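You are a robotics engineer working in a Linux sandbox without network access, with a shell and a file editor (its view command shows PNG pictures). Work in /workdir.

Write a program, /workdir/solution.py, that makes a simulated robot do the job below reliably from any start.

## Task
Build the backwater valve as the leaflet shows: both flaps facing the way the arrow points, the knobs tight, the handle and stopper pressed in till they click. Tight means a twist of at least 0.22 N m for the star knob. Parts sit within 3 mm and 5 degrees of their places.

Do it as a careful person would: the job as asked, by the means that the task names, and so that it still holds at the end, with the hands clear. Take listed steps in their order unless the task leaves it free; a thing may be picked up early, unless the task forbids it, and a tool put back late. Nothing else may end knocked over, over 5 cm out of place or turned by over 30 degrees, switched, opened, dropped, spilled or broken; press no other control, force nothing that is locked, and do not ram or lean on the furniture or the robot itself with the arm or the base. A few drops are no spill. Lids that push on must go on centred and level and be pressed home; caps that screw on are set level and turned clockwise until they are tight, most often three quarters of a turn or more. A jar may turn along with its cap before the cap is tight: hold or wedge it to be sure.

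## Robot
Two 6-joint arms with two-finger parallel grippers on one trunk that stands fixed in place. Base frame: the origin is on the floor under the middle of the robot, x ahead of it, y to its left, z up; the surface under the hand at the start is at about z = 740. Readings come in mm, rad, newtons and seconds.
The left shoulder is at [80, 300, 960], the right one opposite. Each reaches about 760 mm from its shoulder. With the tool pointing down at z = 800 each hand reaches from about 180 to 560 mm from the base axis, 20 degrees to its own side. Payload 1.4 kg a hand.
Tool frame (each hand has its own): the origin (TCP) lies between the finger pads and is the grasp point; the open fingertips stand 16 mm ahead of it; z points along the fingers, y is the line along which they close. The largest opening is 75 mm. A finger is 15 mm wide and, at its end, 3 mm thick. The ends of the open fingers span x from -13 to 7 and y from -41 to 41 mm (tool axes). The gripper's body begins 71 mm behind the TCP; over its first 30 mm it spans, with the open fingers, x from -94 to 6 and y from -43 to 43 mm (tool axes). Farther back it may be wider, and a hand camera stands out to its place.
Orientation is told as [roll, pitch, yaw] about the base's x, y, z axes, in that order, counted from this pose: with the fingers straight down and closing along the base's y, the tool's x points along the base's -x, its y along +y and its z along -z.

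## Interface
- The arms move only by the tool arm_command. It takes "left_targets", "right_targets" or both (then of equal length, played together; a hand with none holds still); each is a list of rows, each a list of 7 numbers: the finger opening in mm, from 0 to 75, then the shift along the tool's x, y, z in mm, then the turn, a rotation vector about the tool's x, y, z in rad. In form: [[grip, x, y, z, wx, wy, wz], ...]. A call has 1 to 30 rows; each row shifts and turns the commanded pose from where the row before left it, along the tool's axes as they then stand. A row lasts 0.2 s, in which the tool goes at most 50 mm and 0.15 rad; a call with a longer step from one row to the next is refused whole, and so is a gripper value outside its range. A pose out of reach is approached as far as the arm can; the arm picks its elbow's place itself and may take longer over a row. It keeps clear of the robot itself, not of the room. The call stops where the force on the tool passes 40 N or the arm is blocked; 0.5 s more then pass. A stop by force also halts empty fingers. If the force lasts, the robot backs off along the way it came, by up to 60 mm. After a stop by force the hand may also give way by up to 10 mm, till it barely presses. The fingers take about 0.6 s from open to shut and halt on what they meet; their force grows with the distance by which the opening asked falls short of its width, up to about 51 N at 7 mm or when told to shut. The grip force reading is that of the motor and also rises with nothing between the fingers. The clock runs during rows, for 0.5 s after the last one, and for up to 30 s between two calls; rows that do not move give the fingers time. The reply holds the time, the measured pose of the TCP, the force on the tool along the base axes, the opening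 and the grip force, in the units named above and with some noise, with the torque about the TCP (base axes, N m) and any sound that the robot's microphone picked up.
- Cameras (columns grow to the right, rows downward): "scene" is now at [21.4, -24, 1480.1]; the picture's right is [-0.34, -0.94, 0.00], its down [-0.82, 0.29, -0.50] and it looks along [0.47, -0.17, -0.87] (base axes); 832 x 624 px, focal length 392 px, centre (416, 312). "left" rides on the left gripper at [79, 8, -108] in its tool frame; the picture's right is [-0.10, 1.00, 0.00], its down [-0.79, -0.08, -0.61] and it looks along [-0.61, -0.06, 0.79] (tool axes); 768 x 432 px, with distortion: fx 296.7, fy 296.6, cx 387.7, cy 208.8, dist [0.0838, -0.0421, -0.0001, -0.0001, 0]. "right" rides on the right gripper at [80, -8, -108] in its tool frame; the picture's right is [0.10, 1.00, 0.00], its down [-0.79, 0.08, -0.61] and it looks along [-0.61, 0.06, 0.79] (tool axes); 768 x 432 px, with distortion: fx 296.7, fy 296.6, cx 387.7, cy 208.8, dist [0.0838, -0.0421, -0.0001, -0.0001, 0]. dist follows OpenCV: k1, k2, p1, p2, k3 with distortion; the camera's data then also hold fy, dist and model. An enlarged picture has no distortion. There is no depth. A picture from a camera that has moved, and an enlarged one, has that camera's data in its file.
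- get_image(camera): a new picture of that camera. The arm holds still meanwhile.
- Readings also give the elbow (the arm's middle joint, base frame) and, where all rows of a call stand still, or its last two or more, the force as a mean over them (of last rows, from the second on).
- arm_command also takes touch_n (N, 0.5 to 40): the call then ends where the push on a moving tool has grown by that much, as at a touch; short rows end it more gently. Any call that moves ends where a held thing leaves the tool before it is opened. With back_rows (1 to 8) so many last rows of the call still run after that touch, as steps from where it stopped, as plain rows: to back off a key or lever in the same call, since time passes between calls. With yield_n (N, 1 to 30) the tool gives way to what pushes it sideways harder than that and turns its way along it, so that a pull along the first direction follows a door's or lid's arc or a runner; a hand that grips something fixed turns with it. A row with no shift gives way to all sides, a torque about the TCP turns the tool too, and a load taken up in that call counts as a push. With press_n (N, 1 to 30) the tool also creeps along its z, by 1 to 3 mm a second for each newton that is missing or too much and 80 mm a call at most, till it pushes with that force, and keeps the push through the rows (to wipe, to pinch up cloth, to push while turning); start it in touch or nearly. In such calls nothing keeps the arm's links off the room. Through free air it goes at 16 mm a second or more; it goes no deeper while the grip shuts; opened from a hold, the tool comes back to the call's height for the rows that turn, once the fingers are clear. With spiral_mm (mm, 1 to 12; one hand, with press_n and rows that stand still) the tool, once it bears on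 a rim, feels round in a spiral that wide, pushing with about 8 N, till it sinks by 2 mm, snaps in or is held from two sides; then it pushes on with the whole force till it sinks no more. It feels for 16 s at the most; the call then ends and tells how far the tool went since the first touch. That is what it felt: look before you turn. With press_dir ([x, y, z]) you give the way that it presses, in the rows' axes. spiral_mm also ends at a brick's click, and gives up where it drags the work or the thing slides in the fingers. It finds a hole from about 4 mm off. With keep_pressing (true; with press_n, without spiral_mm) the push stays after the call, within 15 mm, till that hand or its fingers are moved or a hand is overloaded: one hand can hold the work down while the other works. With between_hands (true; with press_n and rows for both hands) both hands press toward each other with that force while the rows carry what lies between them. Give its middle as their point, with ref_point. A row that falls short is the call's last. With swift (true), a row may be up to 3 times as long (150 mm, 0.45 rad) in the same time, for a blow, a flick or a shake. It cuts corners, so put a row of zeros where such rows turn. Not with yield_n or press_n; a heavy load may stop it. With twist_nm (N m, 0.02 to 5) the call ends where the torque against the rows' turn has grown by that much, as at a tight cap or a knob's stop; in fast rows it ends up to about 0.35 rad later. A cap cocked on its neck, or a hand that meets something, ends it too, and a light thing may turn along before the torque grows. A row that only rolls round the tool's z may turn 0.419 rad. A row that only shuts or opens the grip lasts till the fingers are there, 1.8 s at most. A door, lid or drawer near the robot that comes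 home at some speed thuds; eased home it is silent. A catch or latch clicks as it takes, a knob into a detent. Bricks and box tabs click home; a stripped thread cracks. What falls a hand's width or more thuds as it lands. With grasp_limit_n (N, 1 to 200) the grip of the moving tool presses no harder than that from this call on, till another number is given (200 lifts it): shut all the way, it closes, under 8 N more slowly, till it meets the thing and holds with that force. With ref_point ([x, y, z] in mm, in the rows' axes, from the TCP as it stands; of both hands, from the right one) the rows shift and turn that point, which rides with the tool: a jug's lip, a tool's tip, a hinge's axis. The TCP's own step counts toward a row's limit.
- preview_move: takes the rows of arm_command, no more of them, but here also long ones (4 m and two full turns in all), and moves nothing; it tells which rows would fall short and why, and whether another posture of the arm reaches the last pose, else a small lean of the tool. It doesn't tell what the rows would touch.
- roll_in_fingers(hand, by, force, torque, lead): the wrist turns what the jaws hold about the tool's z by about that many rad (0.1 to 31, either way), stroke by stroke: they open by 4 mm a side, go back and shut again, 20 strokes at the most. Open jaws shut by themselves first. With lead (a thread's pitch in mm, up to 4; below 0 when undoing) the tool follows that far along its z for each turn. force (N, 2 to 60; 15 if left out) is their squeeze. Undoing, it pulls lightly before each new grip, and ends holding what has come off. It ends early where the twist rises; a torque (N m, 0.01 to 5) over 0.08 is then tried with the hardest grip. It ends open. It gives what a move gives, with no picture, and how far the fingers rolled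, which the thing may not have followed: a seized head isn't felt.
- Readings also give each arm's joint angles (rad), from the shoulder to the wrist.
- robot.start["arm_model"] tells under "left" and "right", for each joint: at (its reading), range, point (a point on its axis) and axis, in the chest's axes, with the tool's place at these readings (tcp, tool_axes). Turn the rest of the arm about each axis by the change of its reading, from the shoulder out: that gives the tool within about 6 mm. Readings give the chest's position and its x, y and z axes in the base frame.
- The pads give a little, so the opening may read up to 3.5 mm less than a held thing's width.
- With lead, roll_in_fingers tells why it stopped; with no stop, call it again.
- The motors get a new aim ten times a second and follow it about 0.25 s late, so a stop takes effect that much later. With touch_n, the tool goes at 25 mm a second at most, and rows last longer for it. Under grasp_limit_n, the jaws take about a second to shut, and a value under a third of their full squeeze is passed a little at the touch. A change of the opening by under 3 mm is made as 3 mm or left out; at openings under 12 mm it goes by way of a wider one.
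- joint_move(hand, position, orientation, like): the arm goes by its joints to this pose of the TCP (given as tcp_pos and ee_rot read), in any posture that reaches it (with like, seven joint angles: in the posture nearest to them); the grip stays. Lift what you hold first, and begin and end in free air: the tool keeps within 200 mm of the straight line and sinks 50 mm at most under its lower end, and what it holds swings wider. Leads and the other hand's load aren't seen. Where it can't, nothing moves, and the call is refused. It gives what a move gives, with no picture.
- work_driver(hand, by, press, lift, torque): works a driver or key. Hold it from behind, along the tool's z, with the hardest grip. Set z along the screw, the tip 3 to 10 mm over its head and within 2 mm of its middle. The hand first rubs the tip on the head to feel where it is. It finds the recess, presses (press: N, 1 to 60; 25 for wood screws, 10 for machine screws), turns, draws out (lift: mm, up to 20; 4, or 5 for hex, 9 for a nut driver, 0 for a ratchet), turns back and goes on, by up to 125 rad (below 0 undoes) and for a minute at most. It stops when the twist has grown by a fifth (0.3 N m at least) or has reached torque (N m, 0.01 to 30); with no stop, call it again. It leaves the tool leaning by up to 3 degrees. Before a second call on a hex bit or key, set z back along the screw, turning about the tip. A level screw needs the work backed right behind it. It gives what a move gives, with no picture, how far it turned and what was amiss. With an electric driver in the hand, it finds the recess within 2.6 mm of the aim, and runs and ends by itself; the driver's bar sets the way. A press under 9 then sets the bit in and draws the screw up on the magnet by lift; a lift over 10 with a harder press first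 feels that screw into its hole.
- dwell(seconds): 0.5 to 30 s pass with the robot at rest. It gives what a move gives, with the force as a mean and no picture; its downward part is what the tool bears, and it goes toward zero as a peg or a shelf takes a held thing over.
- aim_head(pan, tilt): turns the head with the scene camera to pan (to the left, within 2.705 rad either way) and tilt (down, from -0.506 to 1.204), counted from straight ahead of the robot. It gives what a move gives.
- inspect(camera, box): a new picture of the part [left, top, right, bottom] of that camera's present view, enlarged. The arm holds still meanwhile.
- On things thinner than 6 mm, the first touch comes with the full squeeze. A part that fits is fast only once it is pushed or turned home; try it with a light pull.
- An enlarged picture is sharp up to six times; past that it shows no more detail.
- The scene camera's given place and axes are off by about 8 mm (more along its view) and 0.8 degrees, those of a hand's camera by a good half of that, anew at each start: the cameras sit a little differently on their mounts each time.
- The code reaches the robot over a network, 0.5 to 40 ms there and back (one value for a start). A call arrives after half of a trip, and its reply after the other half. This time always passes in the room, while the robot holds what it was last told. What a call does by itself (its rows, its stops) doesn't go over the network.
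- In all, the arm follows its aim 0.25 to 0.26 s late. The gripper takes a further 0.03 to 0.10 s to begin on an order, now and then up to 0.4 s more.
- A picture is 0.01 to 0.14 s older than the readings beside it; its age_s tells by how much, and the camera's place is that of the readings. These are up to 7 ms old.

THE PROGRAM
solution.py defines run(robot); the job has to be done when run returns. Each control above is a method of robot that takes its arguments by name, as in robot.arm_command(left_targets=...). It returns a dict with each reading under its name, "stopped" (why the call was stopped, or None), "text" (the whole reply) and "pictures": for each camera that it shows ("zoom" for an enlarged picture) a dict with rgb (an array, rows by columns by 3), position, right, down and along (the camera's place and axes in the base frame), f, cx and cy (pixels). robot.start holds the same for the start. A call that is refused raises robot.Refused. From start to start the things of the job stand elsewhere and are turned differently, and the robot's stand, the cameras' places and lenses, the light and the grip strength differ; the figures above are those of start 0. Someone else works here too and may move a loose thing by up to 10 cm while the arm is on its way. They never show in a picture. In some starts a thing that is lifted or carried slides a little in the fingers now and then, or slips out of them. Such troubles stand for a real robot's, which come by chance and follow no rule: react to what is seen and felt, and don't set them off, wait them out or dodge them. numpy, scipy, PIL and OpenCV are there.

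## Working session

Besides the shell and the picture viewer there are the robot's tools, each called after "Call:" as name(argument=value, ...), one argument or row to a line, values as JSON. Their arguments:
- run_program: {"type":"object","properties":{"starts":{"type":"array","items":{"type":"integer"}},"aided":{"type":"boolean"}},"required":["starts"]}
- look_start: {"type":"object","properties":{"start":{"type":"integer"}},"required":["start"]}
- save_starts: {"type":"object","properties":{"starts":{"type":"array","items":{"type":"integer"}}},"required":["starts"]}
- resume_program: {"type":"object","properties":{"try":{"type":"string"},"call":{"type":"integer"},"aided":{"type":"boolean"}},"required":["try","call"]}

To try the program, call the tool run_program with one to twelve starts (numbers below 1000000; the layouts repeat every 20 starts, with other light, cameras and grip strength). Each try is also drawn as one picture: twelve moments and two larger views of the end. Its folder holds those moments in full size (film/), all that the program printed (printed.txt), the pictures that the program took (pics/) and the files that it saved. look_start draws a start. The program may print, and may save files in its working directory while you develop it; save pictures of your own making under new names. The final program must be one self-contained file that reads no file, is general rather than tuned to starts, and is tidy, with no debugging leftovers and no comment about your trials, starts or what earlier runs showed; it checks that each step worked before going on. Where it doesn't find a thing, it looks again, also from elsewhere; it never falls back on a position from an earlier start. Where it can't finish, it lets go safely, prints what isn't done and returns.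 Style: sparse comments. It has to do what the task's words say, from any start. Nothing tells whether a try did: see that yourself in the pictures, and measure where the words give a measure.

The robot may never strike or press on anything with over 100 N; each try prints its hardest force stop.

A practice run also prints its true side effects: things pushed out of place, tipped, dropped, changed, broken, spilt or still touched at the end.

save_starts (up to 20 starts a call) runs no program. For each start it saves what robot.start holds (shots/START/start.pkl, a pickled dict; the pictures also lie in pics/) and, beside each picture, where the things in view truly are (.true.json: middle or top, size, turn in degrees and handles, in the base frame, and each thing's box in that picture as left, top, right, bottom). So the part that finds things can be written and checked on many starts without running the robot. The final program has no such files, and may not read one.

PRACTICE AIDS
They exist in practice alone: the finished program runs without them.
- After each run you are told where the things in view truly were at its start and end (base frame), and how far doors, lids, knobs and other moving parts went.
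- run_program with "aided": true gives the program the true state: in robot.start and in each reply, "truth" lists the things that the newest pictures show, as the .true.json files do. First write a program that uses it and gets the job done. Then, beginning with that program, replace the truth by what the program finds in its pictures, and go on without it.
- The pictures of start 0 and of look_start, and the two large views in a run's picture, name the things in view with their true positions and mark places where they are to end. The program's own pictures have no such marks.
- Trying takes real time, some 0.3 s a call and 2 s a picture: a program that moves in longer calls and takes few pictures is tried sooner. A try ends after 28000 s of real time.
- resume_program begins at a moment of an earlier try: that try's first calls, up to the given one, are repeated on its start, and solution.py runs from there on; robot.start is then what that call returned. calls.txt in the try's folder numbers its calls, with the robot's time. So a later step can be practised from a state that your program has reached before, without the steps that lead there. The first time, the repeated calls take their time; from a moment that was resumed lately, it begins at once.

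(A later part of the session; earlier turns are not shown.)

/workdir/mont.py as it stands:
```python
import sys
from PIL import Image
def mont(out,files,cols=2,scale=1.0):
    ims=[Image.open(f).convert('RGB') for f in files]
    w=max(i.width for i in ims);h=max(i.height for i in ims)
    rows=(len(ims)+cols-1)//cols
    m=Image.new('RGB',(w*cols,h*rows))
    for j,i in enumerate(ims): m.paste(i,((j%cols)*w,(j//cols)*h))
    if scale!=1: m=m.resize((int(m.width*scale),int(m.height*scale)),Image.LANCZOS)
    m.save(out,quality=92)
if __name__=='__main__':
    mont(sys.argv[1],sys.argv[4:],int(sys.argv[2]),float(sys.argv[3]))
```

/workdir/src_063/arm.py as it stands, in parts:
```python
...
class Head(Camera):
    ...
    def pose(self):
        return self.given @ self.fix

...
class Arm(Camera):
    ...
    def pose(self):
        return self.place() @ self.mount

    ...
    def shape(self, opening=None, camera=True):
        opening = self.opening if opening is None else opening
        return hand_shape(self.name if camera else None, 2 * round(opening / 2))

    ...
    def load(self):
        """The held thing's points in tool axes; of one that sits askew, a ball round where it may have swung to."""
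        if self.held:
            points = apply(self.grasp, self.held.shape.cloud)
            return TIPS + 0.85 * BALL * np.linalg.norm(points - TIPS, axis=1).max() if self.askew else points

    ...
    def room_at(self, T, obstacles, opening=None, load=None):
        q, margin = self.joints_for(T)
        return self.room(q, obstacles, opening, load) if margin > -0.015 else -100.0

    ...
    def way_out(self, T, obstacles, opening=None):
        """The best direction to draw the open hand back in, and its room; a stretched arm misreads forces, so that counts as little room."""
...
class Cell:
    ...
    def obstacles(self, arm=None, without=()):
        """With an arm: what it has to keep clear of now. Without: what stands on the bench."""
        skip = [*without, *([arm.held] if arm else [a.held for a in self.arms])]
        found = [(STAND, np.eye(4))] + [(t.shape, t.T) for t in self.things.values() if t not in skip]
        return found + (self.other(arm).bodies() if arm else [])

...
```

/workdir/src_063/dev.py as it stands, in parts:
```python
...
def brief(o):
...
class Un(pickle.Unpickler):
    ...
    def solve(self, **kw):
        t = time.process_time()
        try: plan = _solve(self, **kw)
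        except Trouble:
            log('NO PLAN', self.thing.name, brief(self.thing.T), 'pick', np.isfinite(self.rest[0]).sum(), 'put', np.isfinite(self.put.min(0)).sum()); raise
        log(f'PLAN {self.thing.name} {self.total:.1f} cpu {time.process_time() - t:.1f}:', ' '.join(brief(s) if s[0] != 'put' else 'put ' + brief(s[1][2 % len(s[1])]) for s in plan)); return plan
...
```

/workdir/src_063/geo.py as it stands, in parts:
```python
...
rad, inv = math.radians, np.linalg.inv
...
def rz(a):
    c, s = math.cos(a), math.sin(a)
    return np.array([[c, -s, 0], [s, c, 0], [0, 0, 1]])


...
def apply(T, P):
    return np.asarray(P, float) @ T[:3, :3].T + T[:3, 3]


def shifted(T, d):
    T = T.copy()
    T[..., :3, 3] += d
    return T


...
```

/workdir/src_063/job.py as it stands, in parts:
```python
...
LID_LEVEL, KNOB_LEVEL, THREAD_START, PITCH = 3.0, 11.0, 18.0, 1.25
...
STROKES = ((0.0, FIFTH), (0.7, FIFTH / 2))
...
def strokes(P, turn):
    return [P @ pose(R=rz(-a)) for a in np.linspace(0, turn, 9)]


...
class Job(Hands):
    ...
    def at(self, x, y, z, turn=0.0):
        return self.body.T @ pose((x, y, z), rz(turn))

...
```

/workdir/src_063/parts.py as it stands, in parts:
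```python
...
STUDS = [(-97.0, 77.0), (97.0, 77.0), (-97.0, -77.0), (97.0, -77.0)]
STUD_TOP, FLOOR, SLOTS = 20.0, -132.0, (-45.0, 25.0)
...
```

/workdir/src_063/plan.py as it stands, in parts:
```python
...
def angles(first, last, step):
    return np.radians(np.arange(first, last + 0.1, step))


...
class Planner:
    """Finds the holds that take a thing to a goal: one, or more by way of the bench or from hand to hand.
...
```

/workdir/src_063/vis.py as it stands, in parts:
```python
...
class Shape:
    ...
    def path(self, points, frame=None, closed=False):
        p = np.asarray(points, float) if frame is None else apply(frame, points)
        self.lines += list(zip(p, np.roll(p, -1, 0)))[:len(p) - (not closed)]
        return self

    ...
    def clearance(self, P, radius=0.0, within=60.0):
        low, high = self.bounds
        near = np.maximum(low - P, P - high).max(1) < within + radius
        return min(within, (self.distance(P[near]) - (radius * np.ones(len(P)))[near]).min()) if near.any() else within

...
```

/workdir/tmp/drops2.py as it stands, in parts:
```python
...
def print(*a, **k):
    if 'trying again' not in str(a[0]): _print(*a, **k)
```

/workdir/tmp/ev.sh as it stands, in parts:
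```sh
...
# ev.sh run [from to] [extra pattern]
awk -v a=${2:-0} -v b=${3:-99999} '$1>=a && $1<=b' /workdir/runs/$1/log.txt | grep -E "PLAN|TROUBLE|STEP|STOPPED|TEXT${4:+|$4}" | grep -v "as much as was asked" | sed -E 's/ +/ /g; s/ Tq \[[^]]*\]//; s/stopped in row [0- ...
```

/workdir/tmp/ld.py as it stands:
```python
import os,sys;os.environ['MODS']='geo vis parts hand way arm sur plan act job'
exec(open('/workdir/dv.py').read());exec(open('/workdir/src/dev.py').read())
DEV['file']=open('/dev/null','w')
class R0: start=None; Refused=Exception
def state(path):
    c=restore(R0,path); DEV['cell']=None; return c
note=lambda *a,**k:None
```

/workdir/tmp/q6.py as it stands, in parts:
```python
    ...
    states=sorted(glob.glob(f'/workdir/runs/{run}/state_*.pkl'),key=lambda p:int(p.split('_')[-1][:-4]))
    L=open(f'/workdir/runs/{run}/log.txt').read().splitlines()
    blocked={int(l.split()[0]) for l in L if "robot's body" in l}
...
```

View /workdir/tmp/m1.png

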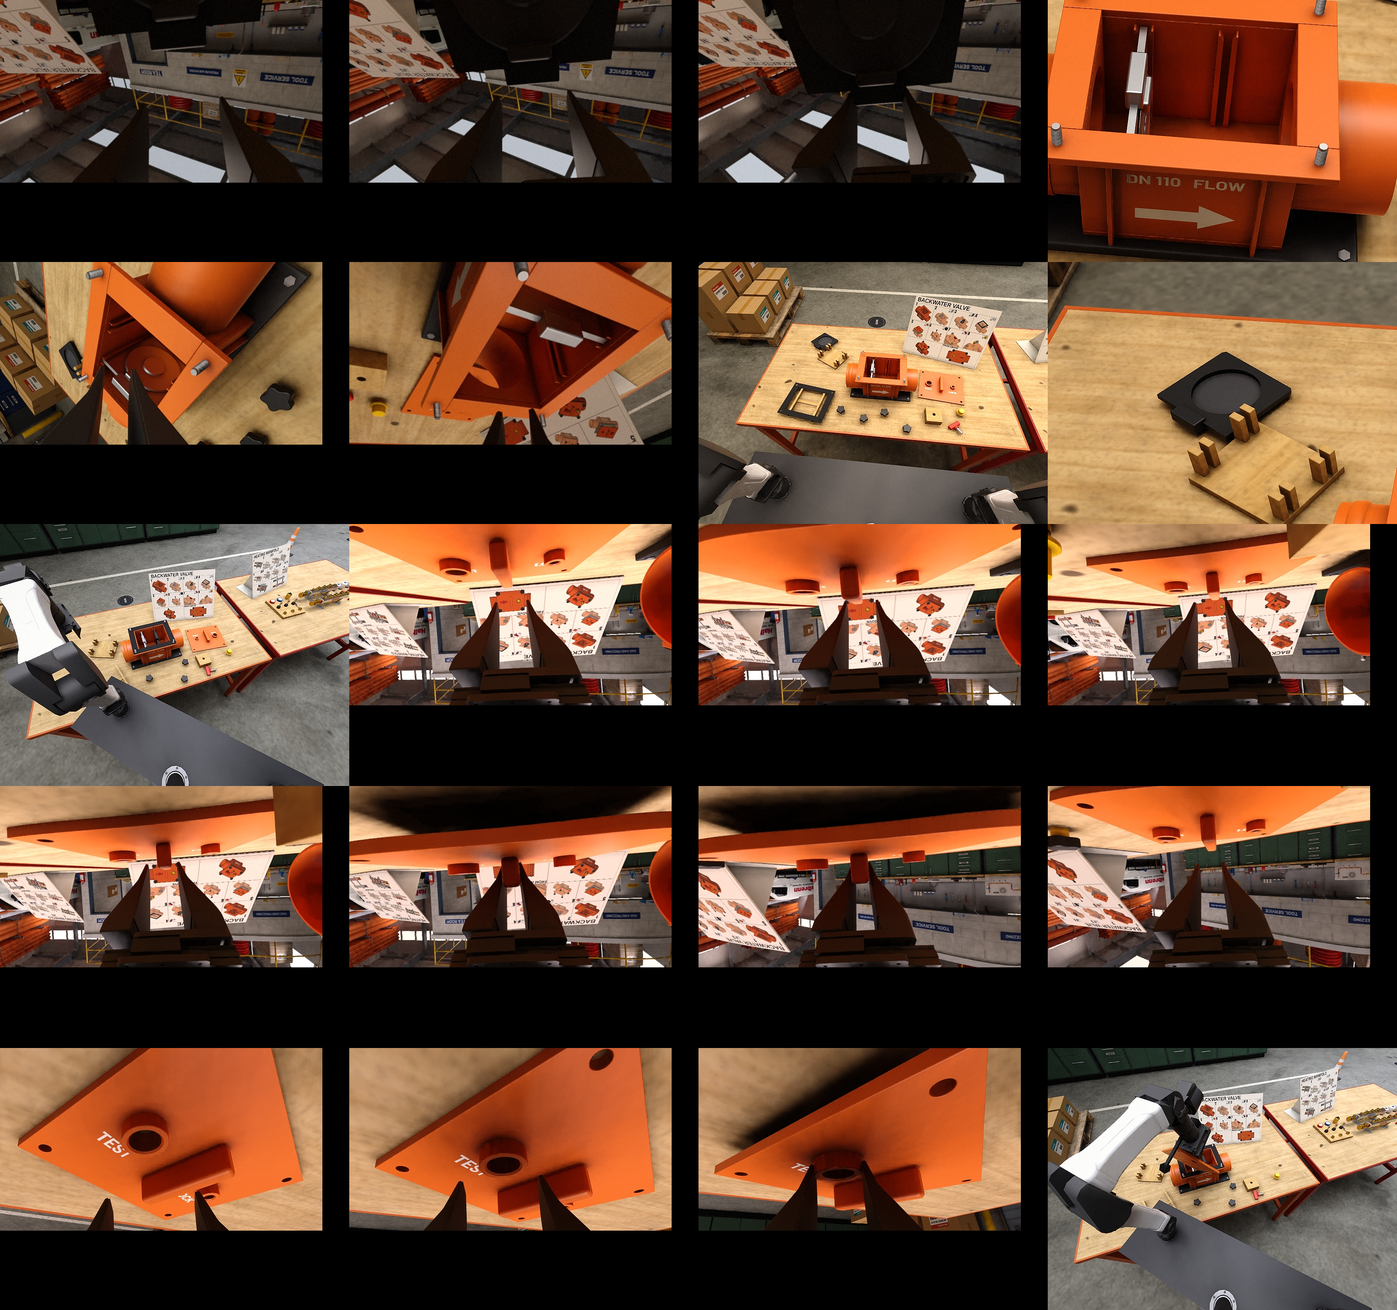

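```bash
cd /workdir; grep -H "PLAN lid" runs/0{2[5-9],3,4,5}*/log.txt | grep -E "w36|w23" | sed -E 's/runs\///; s/\/log.txt//; s/ +/ /g; s/ cpu [0-9.]+//' | cut -c1-220 | head -14; echo; for r in runs/0{2[5-9],3,4,5}*_start{4,64,84,104}; do [ -f $r/log.txt ] && grep -H "PLAN lid" $r/log.txt | sed -E 's/runs\///; s/\/log.txt//; s/ +/ /g; s/ cpu [0-9.]+//' | cut -c1-220; done; python3 mont.py tmp/m1.png 3 0.55 runs/063_start224/pics/{304_zoom,308_zoom,309_left,313_left,316_scene,331_scene,347_scene,363_scene,384_scene}.png; ls runs/063_start224/film; ls runs/*_start104/state* runs/*_start84/state* 2>/dev/null | tail -24 | tr '\n' ' '
```

```text
025_start18: 245 517s PLAN lid 5.0: (take right w36([-64,0,15] 30)) (lay <477.1,-32.8,-150.3 y1 t0>) (take right w14([-3,10,18] 45)) put <0.0,0.0,3.0 y-0 t0>
025_start4: 238 473s PLAN lid 5.5: (take left w23([58,0,15] 30)) (lay <-479.1,-22.2,-150.3 y-22 t0>) (take left w14([-3,2,15] 8)) put <-0.0,0.0,3.0 y0 t0>
025_start6: 228 468s PLAN lid 3.3: (take right w36([-64,0,17] 45)) put <0.0,-0.0,3.0 y-0 t0>
026_start18: 279 608s PLAN lid 5.0: (take right w36([-64,0,15] 30)) (lay <477.1,-32.8,-150.3 y1 t0>) (take right w14([-3,10,18] 45)) put <0.0,0.0,3.0 y-0 t0>
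026_start18: 303 654s PLAN lid 5.0: (take right w36([-64,0,14] 15)) (lay <396.2,10.5,-150.3 y42 t0>) (take right w14([-3,10,18] 45)) put <0.0,0.0,3.0 y-0 t0>
026_start18: 319 680s PLAN lid 3.6: (take right w36([-64,0,17] 45)) put <0.0,0.0,3.0 y-0 t0>
027_start9: 232 445s PLAN lid 3.5: (take right w36([-64,0,17] 45)) put <0.0,0.0,3.0 y-0 t0>
030_start13: 647 1415s PLAN lid 5.8: (take left w23([58,0,17] 45)) (lay <-468.0,6.3,-150.3 y-39 t0>) (take left w14([-3,2,15] 8)) put <0.0,0.0,3.0 y-0 t0>
030_start17: 907 1823s PLAN lid 11.8: (pass <3.7,-84.1,218.4 y37 t66> left w36([-64,0,17] 45)) (pass <-198.3,-55.6,210.1 y58 t73> right w14([-3,-9,18] 52)) put <300.8,78.6,-124.9 y7 t1>
034_start4: 366 850s PLAN lid 6.0: (take left w23([58,0,15] 30)) (lay <-477.8,-14.1,-150.3 y162 t0>) (take left w14([-3,0,14] 0)) put <0.0,0.0,3.0 y-0 t0>
034_start9: 358 772s PLAN lid 3.4: (take right w36([-64,0,17] 45)) put <0.0,0.0,3.0 y0 t0>
035_start69: 223 441s PLAN lid 3.5: (take right w36([-64,0,17] 45)) put <-0.0,0.0,3.0 y-0 t0>
035_start78: 255 593s PLAN lid 5.0: (take right w36([-64,0,14] 15)) (lay <397.1,-5.5,-150.3 y31 t0>) (take right w14([-3,10,18] 45)) put <0.0,0.0,3.0 y-0 t0>
036_start84: 274 554s PLAN lid 7.4: (take left w23([58,0,15] 30)) (lay <306.4,-26.1,-150.3 y-119 t0>) (take left w14([-3,11,18] 52)) put <-0.0,0.0,3.0 y0 t0>

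025_start4: 222 439s PLAN lid 3.0: (take left w14([-3,-11,18] 52)) (lay <-493.5,-140.8,-150.3 y-178 t0>) (take left w14([-3,0,14] 0)) put <-0.0,0.0,3.0 y0 t0>
025_start4: 238 473s PLAN lid 5.5: (take left w23([58,0,15] 30)) (lay <-479.1,-22.2,-150.3 y-22 t0>) (take left w14([-3,2,15] 8)) put <-0.0,0.0,3.0 y0 t0>
025_start4: 249 495s PLAN lid 6.5: (lay <-501.0,141.9,-150.3 y-77 t0>) (take left w14([-3,-2,15] 8)) put <-0.0,0.0,3.0 y0 t0>
025_start4: 259 526s PLAN lid 1.0: (take left w14([-3,-2,15] 8)) put <-0.0,0.0,3.0 y0 t0>
025_start4: 270 544s PLAN lid 0.5: put <-0.0,0.0,3.0 y0 t0>
034_start4: 348 818s PLAN lid 3.9: (take left w14([-3,-11,18] 52)) (lay <-486.7,-18.3,-150.3 y-76 t0>) (take left w14([-3,-2,15] 8)) put <0.0,0.0,3.0 y-0 t0>
034_start4: 366 850s PLAN lid 6.0: (take left w23([58,0,15] 30)) (lay <-477.8,-14.1,-150.3 y162 t0>) (take left w14([-3,0,14] 0)) put <0.0,0.0,3.0 y-0 t0>
034_start4: 380 871s PLAN lid 6.7: (lay <-483.2,-16.6,-150.3 y-75 t0>) (take left w14([-3,0,14] 0)) put <0.0,0.0,3.0 y-0 t0>
034_start4: 388 890s PLAN lid 1.0: (take left w14([-3,0,14] 0)) put <0.0,0.0,3.0 y-0 t0>
034_start4: 398 905s PLAN lid 0.0: put <0.0,0.0,3.0 y-0 t0>
036_start84: 266 538s PLAN lid 4.0: (take left w14([-3,-11,18] 52)) (lay <320.4,-72.0,-150.3 y53 t0>) (take left w14([-3,-2,15] 8)) put <-0.0,0.0,3.0 y0 t0>
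036_start84: 274 554s PLAN lid 7.4: (take left w23([58,0,15] 30)) (lay <306.4,-26.1,-150.3 y-119 t0>) (take left w14([-3,11,18] 52)) put <-0.0,0.0,3.0 y0 t0>
036_start84: 287 570s PLAN lid 11.5: (lay <308.0,-40.9,-150.3 y-112 t0>) (take left w23([58,0,14] 15)) put <-0.0,0.0,3.0 y0 t0>
036_start84: 292 595s PLAN lid 7.3: (lay <328.9,-40.7,-150.3 y-123 t0>) (take left w14([-3,11,18] 52)) put <-0.0,0.0,3.0 y0 t0>
036_start84: 297 618s PLAN lid 13.1: (lay <-206.7,304.2,-150.3 y-121 t0>) (take left w14([-3,-11,18] 52)) (lay <330.6,-33.2,-150.3 y66 t0>) (take left w36([-64,0,12] 0)) put <-0.0,0.0,3.0 y0 t0>
036_start84: 301 638s PLAN lid 11.0: (lay <-190.1,293.1,-150.3 y-103 t0>) (take left w23([58,0,17] 45)) put <-0.0,0.0,3.0 y0 t0>
036_start84: 305 657s PLAN lid 7.1: (lay <310.3,-55.9,-150.3 y-119 t0>) (take left w14([-3,9,18] 38)) put <-0.0,0.0,3.0 y0 t0>
036_start84: 345 779s PLAN lid 15.0: (take left w8([0,74,4] 90)) (pass <295.4,-118.3,62.5 y123 t39> right w14([-3,10,18] 45)) (pass <265.0,-142.2,40.3 y-131 t24> left w14([-3,-9,18] 52)) put <-0.0,0.0,3.0 y0 t0>
036_start84: 359 800s PLAN lid 14.5: (pass <295.4,-118.3,62.5 y123 t39> right w14([-3,10,18] 45)) (pass <265.0,-142.2,40.3 y-131 t24> left w14([-3,-9,18] 52)) put <-0.0,0.0,3.0 y0 t0>
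036_start84: 375 842s PLAN lid 5.2: (pass <267.9,-165.0,-12.1 y-114 t31> left w14([-3,-9,18] 52)) put <-0.0,0.0,3.0 y0 t0>
036_start84: 393 884s PLAN lid 0.7: put <-0.0,0.0,3.0 y0 t0>
037_start84: 320 680s PLAN lid 0.0: (take left w14([-3,2,15] 8)) put <-0.0,0.0,3.0 y0 t0>
037_start84: 341 739s PLAN lid 3.5: (take left w36([-64,0,12] 0)) put <-0.0,0.0,3.0 y0 t0>
037_start84: 353 757s PLAN lid 3.4: put <-0.0,0.0,3.0 y0 t0>
038_start84: 322 686s PLAN lid 32.4: (take left w38([-93,0,3] 135)) (pass <250.0,-139.8,69.0 y39 t85> right w14([-3,-4,16] 15)) (pass <105.3,-160.9,28.7 y-103 t57> left w36([-64,0,17] 45)) put <-0.0,0.0,3.0 y0 t0>
038_start84: 328 703s PLAN lid 32.4: (take left w38([-93,0,3] 135)) (pass <250.0,-139.8,69.0 y39 t85> right w14([-3,-4,16] 15)) (pass <105.3,-160.9,28.7 y-103 t57> left w36([-64,0,17] 45)) put <-0.0,0.0,3.0 y0 t0>
038_start84: 342 725s PLAN lid 35.3: (take left w38([-93,0,3] 135)) (pass <250.0,-139.8,69.0 y39 t85> right w14([-3,-4,16] 15)) (pass <105.3,-160.9,28.7 y-103 t57> left w36([-64,0,17] 45)) put <-0.0,0.0,3.0 y0 t0>
038_start84: 349 738s PLAN lid 32.5: (take left w38([-93,0,3] 135)) (pass <250.0,-139.8,69.0 y39 t85> right w14([-3,-4,16] 15)) (pass <105.3,-160.9,28.7 y-103 t57> left w36([-64,0,17] 45)) put <-0.0,0.0,3.0 y0 t0>
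038_start84: 352 744s PLAN lid 32.7: (take left w38([-93,0,3] 135)) (pass <250.0,-139.8,69.0 y39 t85> right w14([-3,-4,16] 15)) (pass <105.3,-160.9,28.7 y-103 t57> left w36([-64,0,17] 45)) put <-0.0,0.0,3.0 y0 t0>
038_start84: 380 809s PLAN lid 4.4: (take left w23([58,0,14] 15)) put <-0.0,0.0,3.0 y0 t0>
038_start84: 393 826s PLAN lid 4.2: put <-0.0,0.0,3.0 y0 t0>
048_start104: 233 448s PLAN lid 2.6: (take left w14([-3,-11,18] 52)) (lay <-499.4,108.0,-150.3 y-76 t0>) (take left w14([-3,0,14] 0)) put <-0.0,0.0,3.0 y0 t0>
048_start104: 240 463s PLAN lid 4.8: (take left w14([-3,9,18] 52)) (lay <-497.2,24.9,-150.3 y-78 t0>) (take left w14([-3,-2,15] 8)) put <-0.0,0.0,3.0 y0 t0>
048_start104: 255 481s PLAN lid 4.7: (lay <-490.4,-55.5,-150.3 y-87 t0>) (take left w14([-3,2,15] 8)) (lay <-475.2,23.4,-150.3 y116 t0>) (take left w14([-3,2,15] 8)) put <-0.0,0.0,3.0 y0 t0>
048_start104: 265 511s PLAN lid 2.0: (take left w14([-3,4,16] 15)) (lay <-495.2,-129.5,-150.3 y-2 t0>) (take left w14([-3,2,15] 8)) put <-0.0,0.0,3.0 y0 t0>
048_start104: 275 528s PLAN lid 2.1: (lay <-497.9,-135.6,-150.3 y4 t0>) (take left w14([-3,2,15] 8)) put <-0.0,0.0,3.0 y0 t0>
048_start104: 283 546s PLAN lid 0.0: (take left w14([-3,2,15] 8)) put <-0.0,0.0,3.0 y0 t0>
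048_start104: 296 566s PLAN lid 0.0: put <-0.0,0.0,3.0 y0 t0>
00_0s.png
01_103s.png
02_241s.png
03_503s.png
04_670s.png
05_905s.png
06_1246s.png
07_1458s.png
08_1640s.png
09_1865s.png
10_2170s.png
11_2409s.png
runs/036_start84/state_1074.pkl runs/036_start84/state_110.pkl runs/036_start84/state_1182.pkl runs/036_start84/state_1233.pkl runs/036_start84/state_227.pkl runs/036_start84/state_264.pkl runs/036_start84/state_423.pkl runs/036_start84/state_589.pkl runs/036_start84/state_64.pkl runs/036_start84/state_752.pkl runs/036_start84/state_910.pkl runs/037_start84/state_383.pkl runs/038_start84/state_424.pkl runs/048_start104/state_1003.pkl runs/048_start104/state_1153.pkl runs/048_start104/state_120.pkl runs/048_start104/state_1203.pkl runs/048_start104/state_191.pkl runs/048_start104/state_231.pkl runs/048_start104/state_334.pkl runs/048_start104/state_507.pkl runs/048_start104/state_678.pkl runs/048_start104/state_82.pkl runs/048_start104/state_843.pkl 
```

View /workdir/tmp/m1.png

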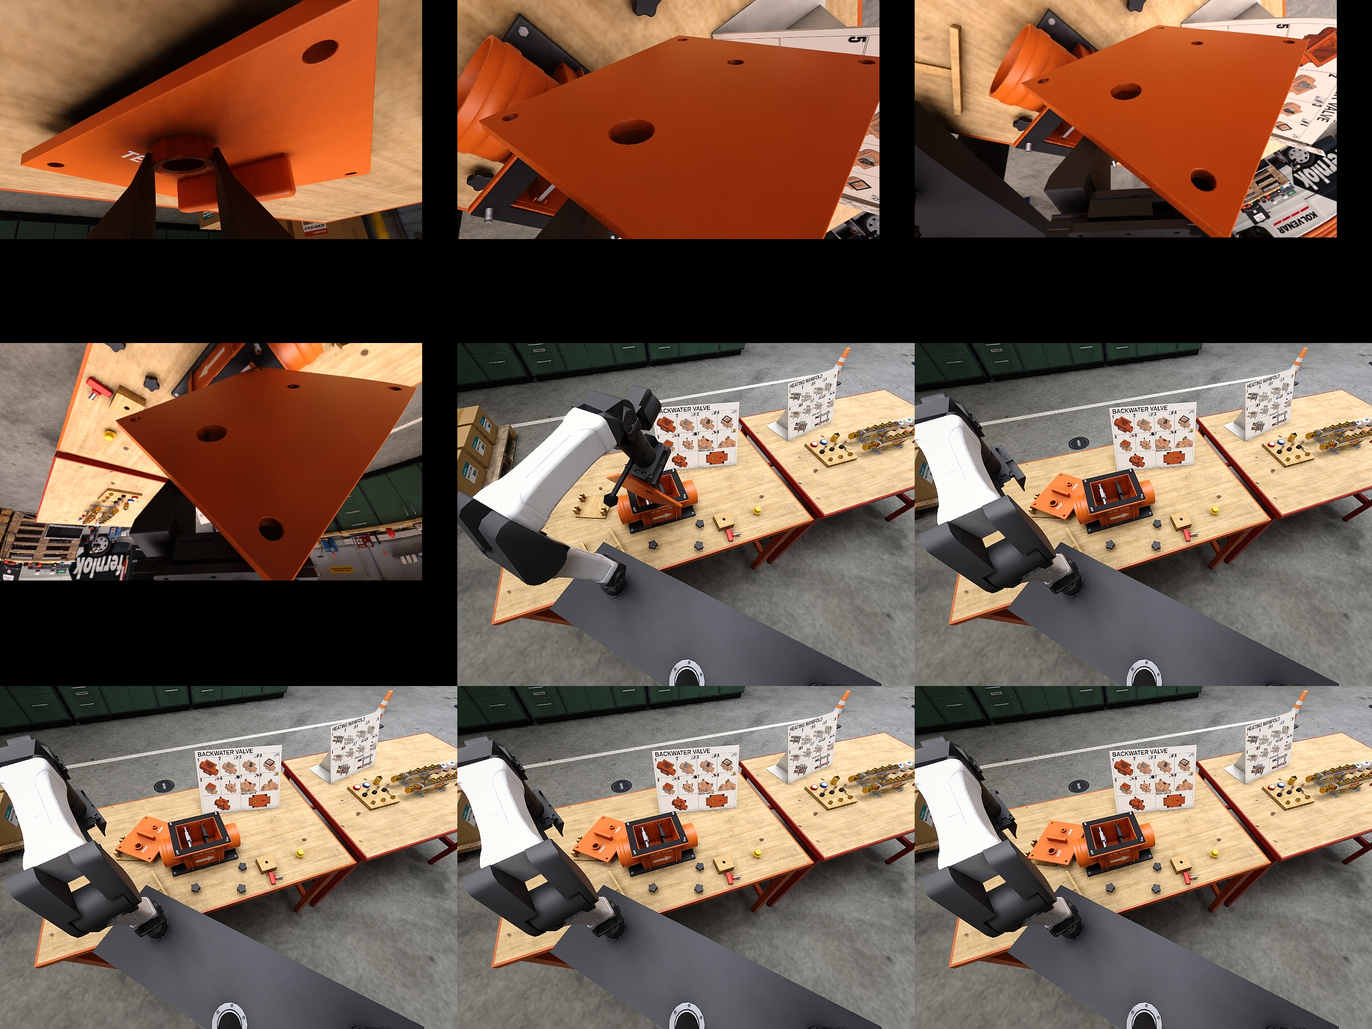

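```bash
cd /workdir; ls runs/063_start220/pics | grep png | sort -n | awk -F_ '$1>330 && $1<480' | tr '\n' ' '; python3 - <<'EOF'
import json,glob,os
for f in sorted(glob.glob('/workdir/runs/063_start220/pics/*.json'),key=lambda p:int(os.path.basename(p).split('_')[0])):
    n=int(os.path.basename(f).split('_')[0])
    if 335<n<470:
        d=json.load(open(f)); print(n,[round(v) for v in d['position']],end='; ')
EOF
echo; grep -H -E "PLAN knob|not gripped" runs/0{3,4,5}*_start{0,60,80,100}/log.txt 2>/dev/null | grep -E "knob 1|not gripped" | sed -E 's/runs\///; s/\/log.txt//; s/ +/ /g; s/ cpu [0-9.]+//' | cut -c1-200 | head -20
```

```text
338_zoom.png 340_zoom.png 343_zoom.png 345_scene.png 346_zoom.png 349_zoom.png 353_zoom.png 365_scene.png 409_zoom.png 411_zoom.png 415_zoom.png 422_zoom.png 424_zoom.png 429_zoom.png 432_scene.png 433_zoom.png 436_zoom.png 439_zoom.png 444_zoom.png 448_zoom.png 452_zoom.png 457_zoom.png 465_zoom.png 468_zoom.png 473_zoom.png 338 [14, -17, 1472]; 340 [367, -303, 1065]; 343 [331, -80, 1152]; 345 [14, -17, 1472]; 346 [14, -17, 1472]; 349 [408, -618, 951]; 353 [416, -605, 925]; 365 [14, -17, 1472]; 409 [319, -701, 881]; 411 [325, -680, 853]; 415 [338, -677, 864]; 422 [14, -17, 1472]; 424 [352, -236, 1082]; 429 [397, -79, 1128]; 432 [14, -17, 1472]; 433 [14, -17, 1472]; 436 [343, -554, 930]; 439 [346, -555, 898]; 444 [343, -556, 902]; 448 [344, 5, 964]; 452 [281, 112, 856]; 457 [310, 97, 844]; 465 [335, 88, 838]; 468 [526, 136, 880]; 
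036_start60: 261 491s PLAN knob 1 0.6: (take right w37([-1,0,12] 38)) put <-97.0,77.0,18.0 y36 t0>
036_start60: 272 521s PLAN knob 1 0.7: (take right w38([0,0,12] 45)) put <-97.0,77.0,18.0 y168 t0>
036_start60: 283 544s PLAN knob 1 0.5: put <-97.0,77.0,18.0 y168 t0>
039_start80: 267 506s PLAN knob 1 0.7: (take right w38([0,0,12] 45)) put <-97.0,77.0,18.0 y24 t0>
039_start80: 278 530s PLAN knob 1 0.5: put <-97.0,77.0,18.0 y24 t0>
055_start100: 278 529s PLAN knob 1 0.7: (take right w38([0,0,12] 45)) put <-97.0,77.0,18.0 y24 t0>
055_start100: 292 562s TROUBLE in clasp : the knob 1 was not gripped
055_start100: 292 562s TROUBLE in grab : the knob 1 was not gripped
055_start100: 292 562s TROUBLE in take : the knob 1 was not gripped
055_start100: 292 562s TROUBLE in put : the knob 1 was not gripped
055_start100: 300 580s PLAN knob 1 0.7: (take right w37([1,-1,12] 38)) put <-97.0,77.0,18.0 y-96 t0>
055_start100: 313 616s NO PLAN knob 1 <-78.1,184.9,-132.4 y74 t90> pick 0 put 380
055_start100: 343 711s PLAN knob 1 2.7: (take right w38([-5,0,10] 15)) (lay <-426.6,-206.0,-150.0 y69 t0>) (take right w37([1,-2,10] 23)) put <-97.0,77.0,18.0 y24 t0>
055_start100: 354 734s PLAN knob 1 2.4: (lay <-99.9,-198.7,-150.0 y-158 t0>) (take right w37([-2,2,10] 23)) put <-97.0,77.0,18.0 y132 t0>
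055_start100: 362 755s PLAN knob 1 0.1: (take right w37([-2,2,10] 23)) put <-97.0,77.0,18.0 y132 t0>
055_start100: 373 772s PLAN knob 1 0.1: put <-97.0,77.0,18.0 y132 t0>
```

```bash
cd /workdir; awk '$1>=278 && $1<=313' runs/055_start100/log.txt | grep -E "spot|glide|settle|fingers|TEXT|STOPPED|travel|PLAN" | sed -E 's/ +/ /g' | cut -c1-185 | head -36; ls runs/063_start220/pics | grep png | sort -n | awk -F_ '$1>285 && $1<338' | tr '\n' ' '; ls runs/055_start100 | grep -E "o0(28|29|30|31)" | tr '\n' ' '
```

```text
 278 529s PLAN knob 1 0.7 cpu 4.0: (take right w38([0,0,12] 45)) put <-97.0,77.0,18.0 y24 t0>
 279 536s R fingers 51.77 -> None | at [ 188.9 -306.5 183.1] lag [ 0. -0. -1.6] open 51.8 F [1. 0. 1.] 
 281 551s R travel <-94.4,173.1,-73.9 y-149 t135> -> None | at [-94.5 173.8 -71.1] lag [0.7 0.1 2.8] open 51.8 F [-3. -1. 0.] cpu 5.8
 282 551s ~ spot KNOB sup 0.81 n 156 moved [ 3.1 1.2 2.9 0.2 -0. -1.5]
 282 551s spot right knob 1 (8 8 2.50 0.01 0.01 0.10) -> <-66.7,166.4,-147.1 y-49 t0> 
 283 553s R glide <-83.7,167.5,-102.6 y-151 t135> 60 touch_n=14 -> None | at [ -83.2 169.1 -100.3] lag [ 1.5 -0.5 2.2] open 51.8 F [-1. 0. -0.] 
 287 557s R settle <-83.7,167.5,-102.6 y-151 t135> 1.20 -> 1.22 | at [ -84.3 168.4 -101.3] lag [0.4 0.3 0.6] open 51.8 F [-3. -0. 1.] 
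 288 557s ~ spot KNOB sup 0.84 n 156 moved [-2. -1. -0.3 -0.3 -0.2 -0.1]
 288 557s spot right knob 1 (8 8 2.50 0.01 0.01 0.10) -> <-65.6,164.4,-147.4 y-49 t0> 
 289 559s R glide <-74.1,159.1,-125.5 y-151 t135> 25 touch_n=14 -> None | at [ -73.3 157.6 -127. ] lag [-1.5 -0.9 -1.6] open 51.8 F [ 1. 2. -0.] 
 290 560s R settle <-74.1,159.1,-125.5 y-151 t135> 1.20 -> 0.55 | at [ -74.4 159.4 -124.9] lag [0.2 0.2 0.3] open 51.8 F [-2. -0. -0.] 
 291 561s R fingers 0 -> None | at [ -74.4 160.5 -123.9] lag [1.2 0.2 1.4] open 25.7 F [-1. 0. 0.] 
 292 562s R fingers 51.77 -> None | at [ -74.5 160.5 -123.7] lag [1.2 0.3 1.6] open 51.7 F [-0. -0. 1.] 
 293 564s R glide <-88.9,163.3,-103.4 y-151 t135> 40 -> None | at [ -90.4 163.3 -104. ] lag [ 0.1 1.5 -0.5] open 51.7 F [-2. -2. -0.] 
 294 566s R glide <-106.4,159.4,-85.2 y-151 t135> 40 -> None | at [-107.8 158.3 -88.1] lag [-1.1 1.4 -3. ] open 51.7 F [ 1. 1. -0.] 
 295 567s R glide <-123.1,149.4,-70.5 y-151 t135> 40 -> None | at [-125. 149.1 -73.5] lag [-0.3 1.9 -3. ] open 51.7 F [ 2. 0. -0.] 
 296 569s R glide <-140.3,140.2,-55.8 y-151 t135> 40 -> None | at [-141.1 140.3 -57.2] lag [ 0.1 0.9 -1.3] open 51.7 F [-1. -1. -1.] 
 297 570s R glide <-148.1,126.6,-37.4 y-151 t135> 40 -> None | at [-149. 126.9 -39. ] lag [ 0.3 0.8 -1.6] open 51.7 F [ 1. 1. -1.] 
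 299 580s R travel [-1.2 -0.3 1.7 1.2 0. 0. ] -> None | at [ 190.3 -308.1 184.4] lag [-1.7 -1.4 -0.3] open 51.7 F [-0. -0. 2.] 
 300 580s PLAN knob 1 0.7 cpu 3.2: (take right w37([1,-1,12] 38)) put <-97.0,77.0,18.0 y-96 t0>
 301 585s R fingers 51.33 -> None | at [ 190.2 -308.1 184.3] lag [ 0. 0.1 -0.1] open 51.7 F [-0. -1. 0.] 
 303 597s R travel <-59.4,170.8,-65.8 y-25 t142> -> None | at [-59.8 174.2 -65.7] lag [3.3 0.4 0.2] open 51.7 F [-3. 1. -1.] cpu 1.7
 304 597s ~ spot KNOB sup 0.29 n 146 moved [13.2 6.9 4.3 -0.1 0.1 -4.2]
 304 597s spot right knob 1 (8 8 2.50 0.01 0.01 0.10) -> None 
 307 603s R glide <-63.8,170.6,-41.3 y-24 t142> 40 -> None | at [-63.7 167.7 -39.2] lag [-2.9 -0.1 2. ] open 51.7 F [ 3. -1. -0.] 
 308 605s R glide <-69.6,159.7,-16.3 y-24 t142> 40 -> None | at [-69.8 155.6 -17.3] lag [-4.1 0.1 -1.2] open 51.7 F [ 3. -1. 1.] 
 309 607s R glide <-75.8,147.7,5.7 y-25 t142> 40 -> None | at [-75.2 146.2 6.5] lag [-1.5 -0.6 0.8] open 51.7 F [-2. 0. -1.] 
 310 608s R glide <-68.8,133.6,27.1 y-25 t143> 40 -> None | at [-69.3 132.3 27.9] lag [-1.3 0.4 0.8] open 51.7 F [-2. 1. -1.] 
 311 610s R glide <-62.9,119.7,48.6 y-26 t143> 40 -> None | at [-63.2 118.6 47.3] lag [-1.1 0.3 -1.4] open 51.7 F [-0. -0. -0.] 
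 312 616s R travel [-1.2 -0.3 1.7 1.2 0. 0. ] -> None | at [ 187.8 -306.1 185.3] lag [0.5 1.2 0.6] open 51.7 F [ 0. -0. 0.] 
 313 616s NO PLAN knob 1 <-78.1,184.9,-132.4 y74 t90> pick 0 put 380
288_zoom.png 291_zoom.png 303_scene.png 307_zoom.png 308_right.png 309_zoom.png 318_scene.png 322_zoom.png 326_zoom.png 330_zoom.png o0282_spot_KNOB.jpg o0288_spot_KNOB.jpg o0300_review_BLOCK.jpg o0300_review_HANDLE.jpg o0300_review_KNOB.jpg o0300_review_LEAFLET.jpg o0304_spot_KNOB.jpg o0306_way_KNOB.jpg o0313_review_BLOCK.jpg o0313_review_HANDLE.jpg o0313_review_KNOB.jpg o0313_review_LEAFLET.jpg o0313_review_STOPPER.jpg o0317_spot_KNOB.jpg 
```

```bash
cd /workdir; python3 mont.py tmp/m1.png 3 0.58 runs/055_start100/{o0282_spot_KNOB,o0288_spot_KNOB,o0304_spot_KNOB}.jpg runs/063_start220/pics/{288_zoom,291_zoom,307_zoom}.png $(ls runs/039_start80/o027*spot*.jpg | head -2) $(ls runs/039_start80/o027*regard*.jpg | head -1); for r in 039_start80:267:278 036_start60:261:283; do IFS=: read n a b <<< $r; awk -v a=$a -v b=$b '$1>=a && $1<=b' runs/$n/log.txt | grep -E "spot right|glide|settle|fingers|STOPPED|regard|TROUBLE" | sed -E 's/ +/ /g' | cut -c1-160 | tail -12; echo; done; grep -n "^KNOB\|^LOBE\|def knob" -A7 src/parts.py | head -30
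```

```text
 268 511s R fingers 51.77 -> None | at [ 190.3 -306. 184.7] lag [-0.2 -1.1 0. ] open 51.8 F [ 0. -1. 1.] Tq [-0.01 0.02 0.03] 
 271 521s spot right knob 1 (8 8 2.50 0.01 0.01 0.10) -> <-65.6,165.2,-148.6 y-49 t0> 
 272 523s R glide <-88.3,162.9,-106.3 y-151 t135> 60 touch_n=14 -> None | at [ -88.1 161.9 -107.9] lag [-0.9 -0.2 -1.7] open 51.8 F [ 0. 0. -1.] Tq [-0.02 0.01 
 273 524s R settle <-88.3,162.9,-106.3 y-151 t135> 1.20 -> 1.13 | at [ -87.8 161.9 -106.9] lag [-0.5 -0.3 -0.3] open 51.8 F [1. 1. 0.] Tq [-0.05 -0.03 0. ] 
 274 524s spot right knob 1 (8 8 2.50 0.01 0.01 0.10) -> <-64.3,162.5,-148.6 y-49 t0> 
 275 526s R glide <-72.7,157.2,-126.8 y-151 t135> 25 touch_n=14 -> None | at [ -72.1 157.7 -127.2] lag [ 0.5 -0.6 -0.5] open 51.8 F [ 2. 2. -0.] Tq [ 0.02 -0.02
 275 526s R settle <-72.7,157.2,-126.8 y-151 t135> 1.20 -> 0.79 | at [ -72.1 157.7 -127.2] lag [ 0.2 -0.3 -0.2] open 51.8 F [ 2. 2. -0.] Tq [ 0.02 -0.02 0. ] 
 276 528s R fingers 0 -> None | at [ -73.1 157.6 -126.4] lag [0.1 0.7 0.7] open 37.2 F [ 2. 1. -0.] Tq [-0.01 0.02 0. ] 
 277 530s R glide <-90.3,161.0,-102.0 y-151 t135> 50 -> None | at [-91.3 162.2 -99.8] lag [1.1 1. 2.2] open 37.2 F [-1. -1. 0.] Tq [0.01 0.03 0.01] 
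 277 530s R settle <-90.3,161.0,-102.0 y-151 t135> 4 tries=2 -> 1.89 | at [-91.3 162.2 -99.8] lag [0.6 0.5 1.1] open 37.2 F [-1. -1. 0.] Tq [0.01 0.03 0.01] 
 278 530s ~ regard KNOB sup 0.88 n 142 moved [-0.8 1.1 0.1 -0.5 -0.2 0.8]
 278 530s ~ regard KNOB sup 0.88 n 141 moved [-0.9 1.3 0.1 -0.5 -0.1 0.6]

 273 526s R fingers 51.77 -> None | at [ 187.3 -306.2 183.1] lag [0. 0. 0.] open 51.8 F [1. 1. 0.] Tq [ 0. 0.01 -0.02] 
 276 536s spot right knob 1 (8 8 2.50 0.01 0.01 0.10) -> <-68.3,167.3,-146.3 y96 t0> 
 277 539s R glide <-90.9,164.8,-104.1 y-150 t135> 60 touch_n=14 -> None | at [ -86.7 165.5 -104. ] lag [ 0.7 -4.3 0. ] open 51.8 F [ 2. -0. 0.] Tq [ 0.01 0. -0.
 278 540s R settle <-90.9,164.8,-104.1 y-150 t135> 1.20 -> 0.92 | at [ -90.1 165. -104.7] lag [ 0.1 -0.4 -0.3] open 51.8 F [ 2. 1. -1.] Tq [-0.03 0.02 0.01] 
 279 540s spot right knob 1 (8 8 2.50 0.01 0.01 0.10) -> <-67.7,163.7,-145.9 y95 t0> 
 280 542s R glide <-76.1,158.5,-124.0 y-151 t135> 25 touch_n=14 -> None | at [ -76.2 159.2 -123.6] lag [0.7 0.1 0.5] open 51.8 F [ 2. 1. -0.] Tq [-0.01 0. -0.04
 280 542s R settle <-76.1,158.5,-124.0 y-151 t135> 1.20 -> 0.81 | at [ -76.2 159.2 -123.6] lag [0.4 0. 0.2] open 51.8 F [ 2. 1. -0.] Tq [-0.01 0. -0.04] 
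 281 543s R fingers 0 -> None | at [ -76.7 160.2 -121.7] lag [1.3 0.5 2.2] open 36.6 F [-2. -1. 0.] Tq [ 0.01 -0.04 -0.02] 
 282 544s R glide <-86.5,167.8,-94.4 y-151 t135> 50 -> None | at [-87.8 168.4 -93.3] lag [0.6 1.3 1.2] open 36.6 F [-2. -1. -0.] Tq [0.02 0.02 0. ] 
 282 544s R settle <-86.5,167.8,-94.4 y-151 t135> 4 tries=2 -> 1.68 | at [-87.8 168.4 -93.3] lag [0.3 0.7 0.6] open 36.6 F [-2. -1. -0.] Tq [0.02 0.02 0. ] 
 283 544s ~ regard KNOB sup 0.85 n 136 moved [ 1.2 -1.5 2.4 0.1 -0.5 0.5]
 283 544s ~ regard KNOB sup 0.85 n 134 moved [ 1.2 -1.6 2.4 0.1 -0.6 0.6]

84:def knob_shape():
85-    """A lobe lies along x."""
86-    a = np.arange(60) * math.pi / 30
87-    star = (16.8 + 2.45 * np.cos(5 * a))[:, None] * np.c_[np.cos(a), np.sin(a)]
88-    s = Shape().loop(star * 1.005, 25.1).loop(star * 0.99, 12.35).drum(0, 0, 8.85, 0, 12.35, rings=(0,))
89-    for k in range(5):
90-        s.solid(np.r_[[(0, 0)], star[np.arange(-6, 7, 2) + 12 * k] * 0.98], 12.5, 24.9)
91-        s.drum(LOBE_AT, 0, LOBE, 13.4, 24.1, pose(R=rz(k * FIFTH)), ())
--
137:KNOB_SORT = Sort(KNOB, "dark", 1100, 0.58, [rest(KNOB, 72), rest(KNOB, 72, rx(math.pi))] + tipped(KNOB, 56, 90))
138-BODY_SORT = Sort(BODY, "orange", 60000, 0.55, [(pose((0, 0, FLANGE)), 2 * math.pi)], flow_marks())
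139-GATES, KNOBS = ["steel gate", "black gate"], [f"knob {k + 1}" for k in range(4)]
140-SORTS = {
141-    "leaflet": Sort(LEAFLET, "white", 90000, 0.45, [rest(LEAFLET, 140)]),
142-    "lid": Sort(LID, "orange", 36000, 0.55, [rest(LID, 360), rest(LID, 360, rx(math.pi))], lid_marks()),
143-    "gasket": Sort(GASKET, "dark", 17000, 0.55, [rest(GASKET, 180, level=TABLE + 16), rest(GASKET, 180)]),
144-    **dict.fromkeys(GATES, GATE_SORT),
```

View /workdir/tmp/m1.png

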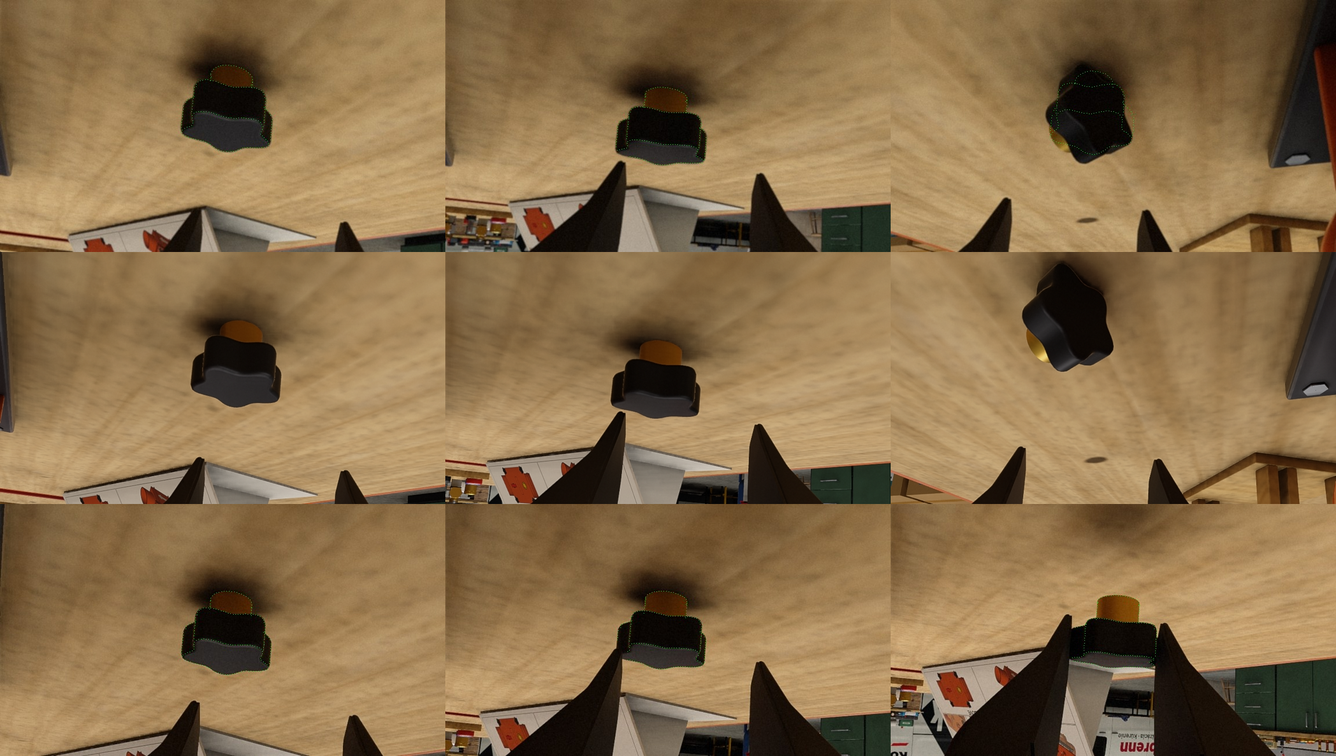

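```bash
cd /workdir; ls runs/055_start100/state*; cat > tmp/q8.py <<'EOF'
exec(open('/workdir/tmp/ld.py').read())
import glob
p=sorted(glob.glob('/workdir/runs/055_start100/state_*.pkl'),key=lambda p:int(p.split('_')[-1][:-4]))
job=state([x for x in p if int(x.split('_')[-1][:-4])<279][-1])
knob=job.things['knob 1']; stud=STUDS[0]
goals=[(cost,[job.at(*stud,z,a) for z in (40,STUD_TOP+4,THREAD_START)]+strokes(job.at(*stud,KNOB_LEVEL,a),stroke)) for a in angles(0,348,12) for cost,stroke in STROKES]
pl=Planner(job,knob,goals); (_,arm,grip),*_=pl.solve(); T=knob.T@grip.T
for o in (grip.opening,grip.opening+8,grip.opening+14):
    way,room=arm.way_out(T,job.obstacles(),o)
    print(round(o),way.round(2),(T[:3,:3].T@way).round(2),'room %.1f'%room,'at %.1f'%arm.room_at(T,pl.obstacles,o),'knob',[round(knob.shape.clearance(apply(inv(knob.T)@shifted(T,b*way),arm.shape(o).cloud)),1) for b in (0,5,9,12,15,18,21,30)])
EOF
python3 tmp/q8.py; cat > tmp/q9.py <<'EOF'
exec(open('/workdir/tmp/ld.py').read())
job=state('/workdir/runs/048_start104/state_231.pkl'); lid=job.things['lid']
goals=[(0,[job.at(0,0,z,0) for z in (42,STUD_TOP+5,LID_LEVEL)])]
def show(plan): return ' '.join(brief(s) if s[0]!='take' else f"(take {s[1].name[0]} w{s[2].width:.0f} c{s[2].cost:.1f})" for s in plan if s[0]!='put')
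print('start',brief(lid.T)); pl=Planner(job,lid,goals); plan=pl.solve(); print(round(pl.total,1),show(plan))
rng=np.random.default_rng(0)
for P in [job.at(-493.5,-140.8,-150.3,rad(-178)),job.at(-486.7,-18.3,-150.3,rad(-76)),job.at(320.4,-72,-150.3,rad(53)),job.at(-499.4,108,-150.3,rad(-76)),plan[1][1]]:
  for k in range(2):
    lid.T=P@pose((*rng.normal(0,5,2),0),rz(rng.normal(0,0.04)))
    pl=Planner(job,lid,goals); p2=pl.solve(); print(brief(lid.T),round(pl.total,1),show(p2))
EOF
timeout 500 python3 tmp/q9.py | cut -c1-230
```

```text
runs/055_start100/state_1062.pkl
runs/055_start100/state_122.pkl
runs/055_start100/state_1256.pkl
runs/055_start100/state_1307.pkl
runs/055_start100/state_193.pkl
runs/055_start100/state_232.pkl
runs/055_start100/state_276.pkl
runs/055_start100/state_526.pkl
runs/055_start100/state_58.pkl
runs/055_start100/state_723.pkl
runs/055_start100/state_888.pkl
52 [0.25 0.34 0.9 ] [-0.52  0.39 -0.76] room 3.6 at 4.2 knob [np.float64(7.0), np.float64(5.2), np.float64(3.7), np.float64(2.6), np.float64(1.7), np.float64(2.2), np.float64(3.5), np.float64(8.2)]
60 [0.38 0.06 0.92] [-0.75  0.36 -0.55] room 3.2 at 4.2 knob [np.float64(10.9), np.float64(9.3), np.float64(8.0), np.float64(6.9), np.float64(5.8), np.float64(4.8), np.float64(3.8), np.float64(8.8)]
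66 [0.38 0.06 0.92] [-0.75  0.36 -0.55] room 3.2 at 4.2 knob [np.float64(13.7), np.float64(12.3), np.float64(10.9), np.float64(9.9), np.float64(8.8), np.float64(7.7), np.float64(6.7), np.float64(8.8)]
start <660.2,143.9,739.9 y129 t0>
2.6 (take l w14 c0.0) (lay <133.2,805.3,739.7 y-121 t0>) (take l w14 c0.0)
<-36.1,623.7,739.7 y139 t0> 0.9 (take l w14 c0.0)
<-34.6,625.2,739.7 y139 t0> 0.8 (take l w14 c0.0)
<55.1,697.9,739.7 y-122 t0> 1.8 (take l w14 c0.0)
<54.7,712.9,739.7 y-120 t0> 1.5 (take l w14 c0.0)
<583.9,101.6,739.7 y6 t0> 1.1 (take l w14 c0.0)
<592.0,101.2,739.7 y8 t0> 1.4 (take l w14 c0.0)
<136.7,800.8,739.7 y-121 t0> 0.3 (take l w14 c0.0)
<126.9,801.0,739.7 y-119 t0> 0.3 (take l w14 c0.0)
<131.3,801.1,739.7 y-122 t0> 0.5 (take l w14 c0.0)
<133.6,810.4,739.7 y-120 t0> 0.3 (take l w14 c0.0)
```

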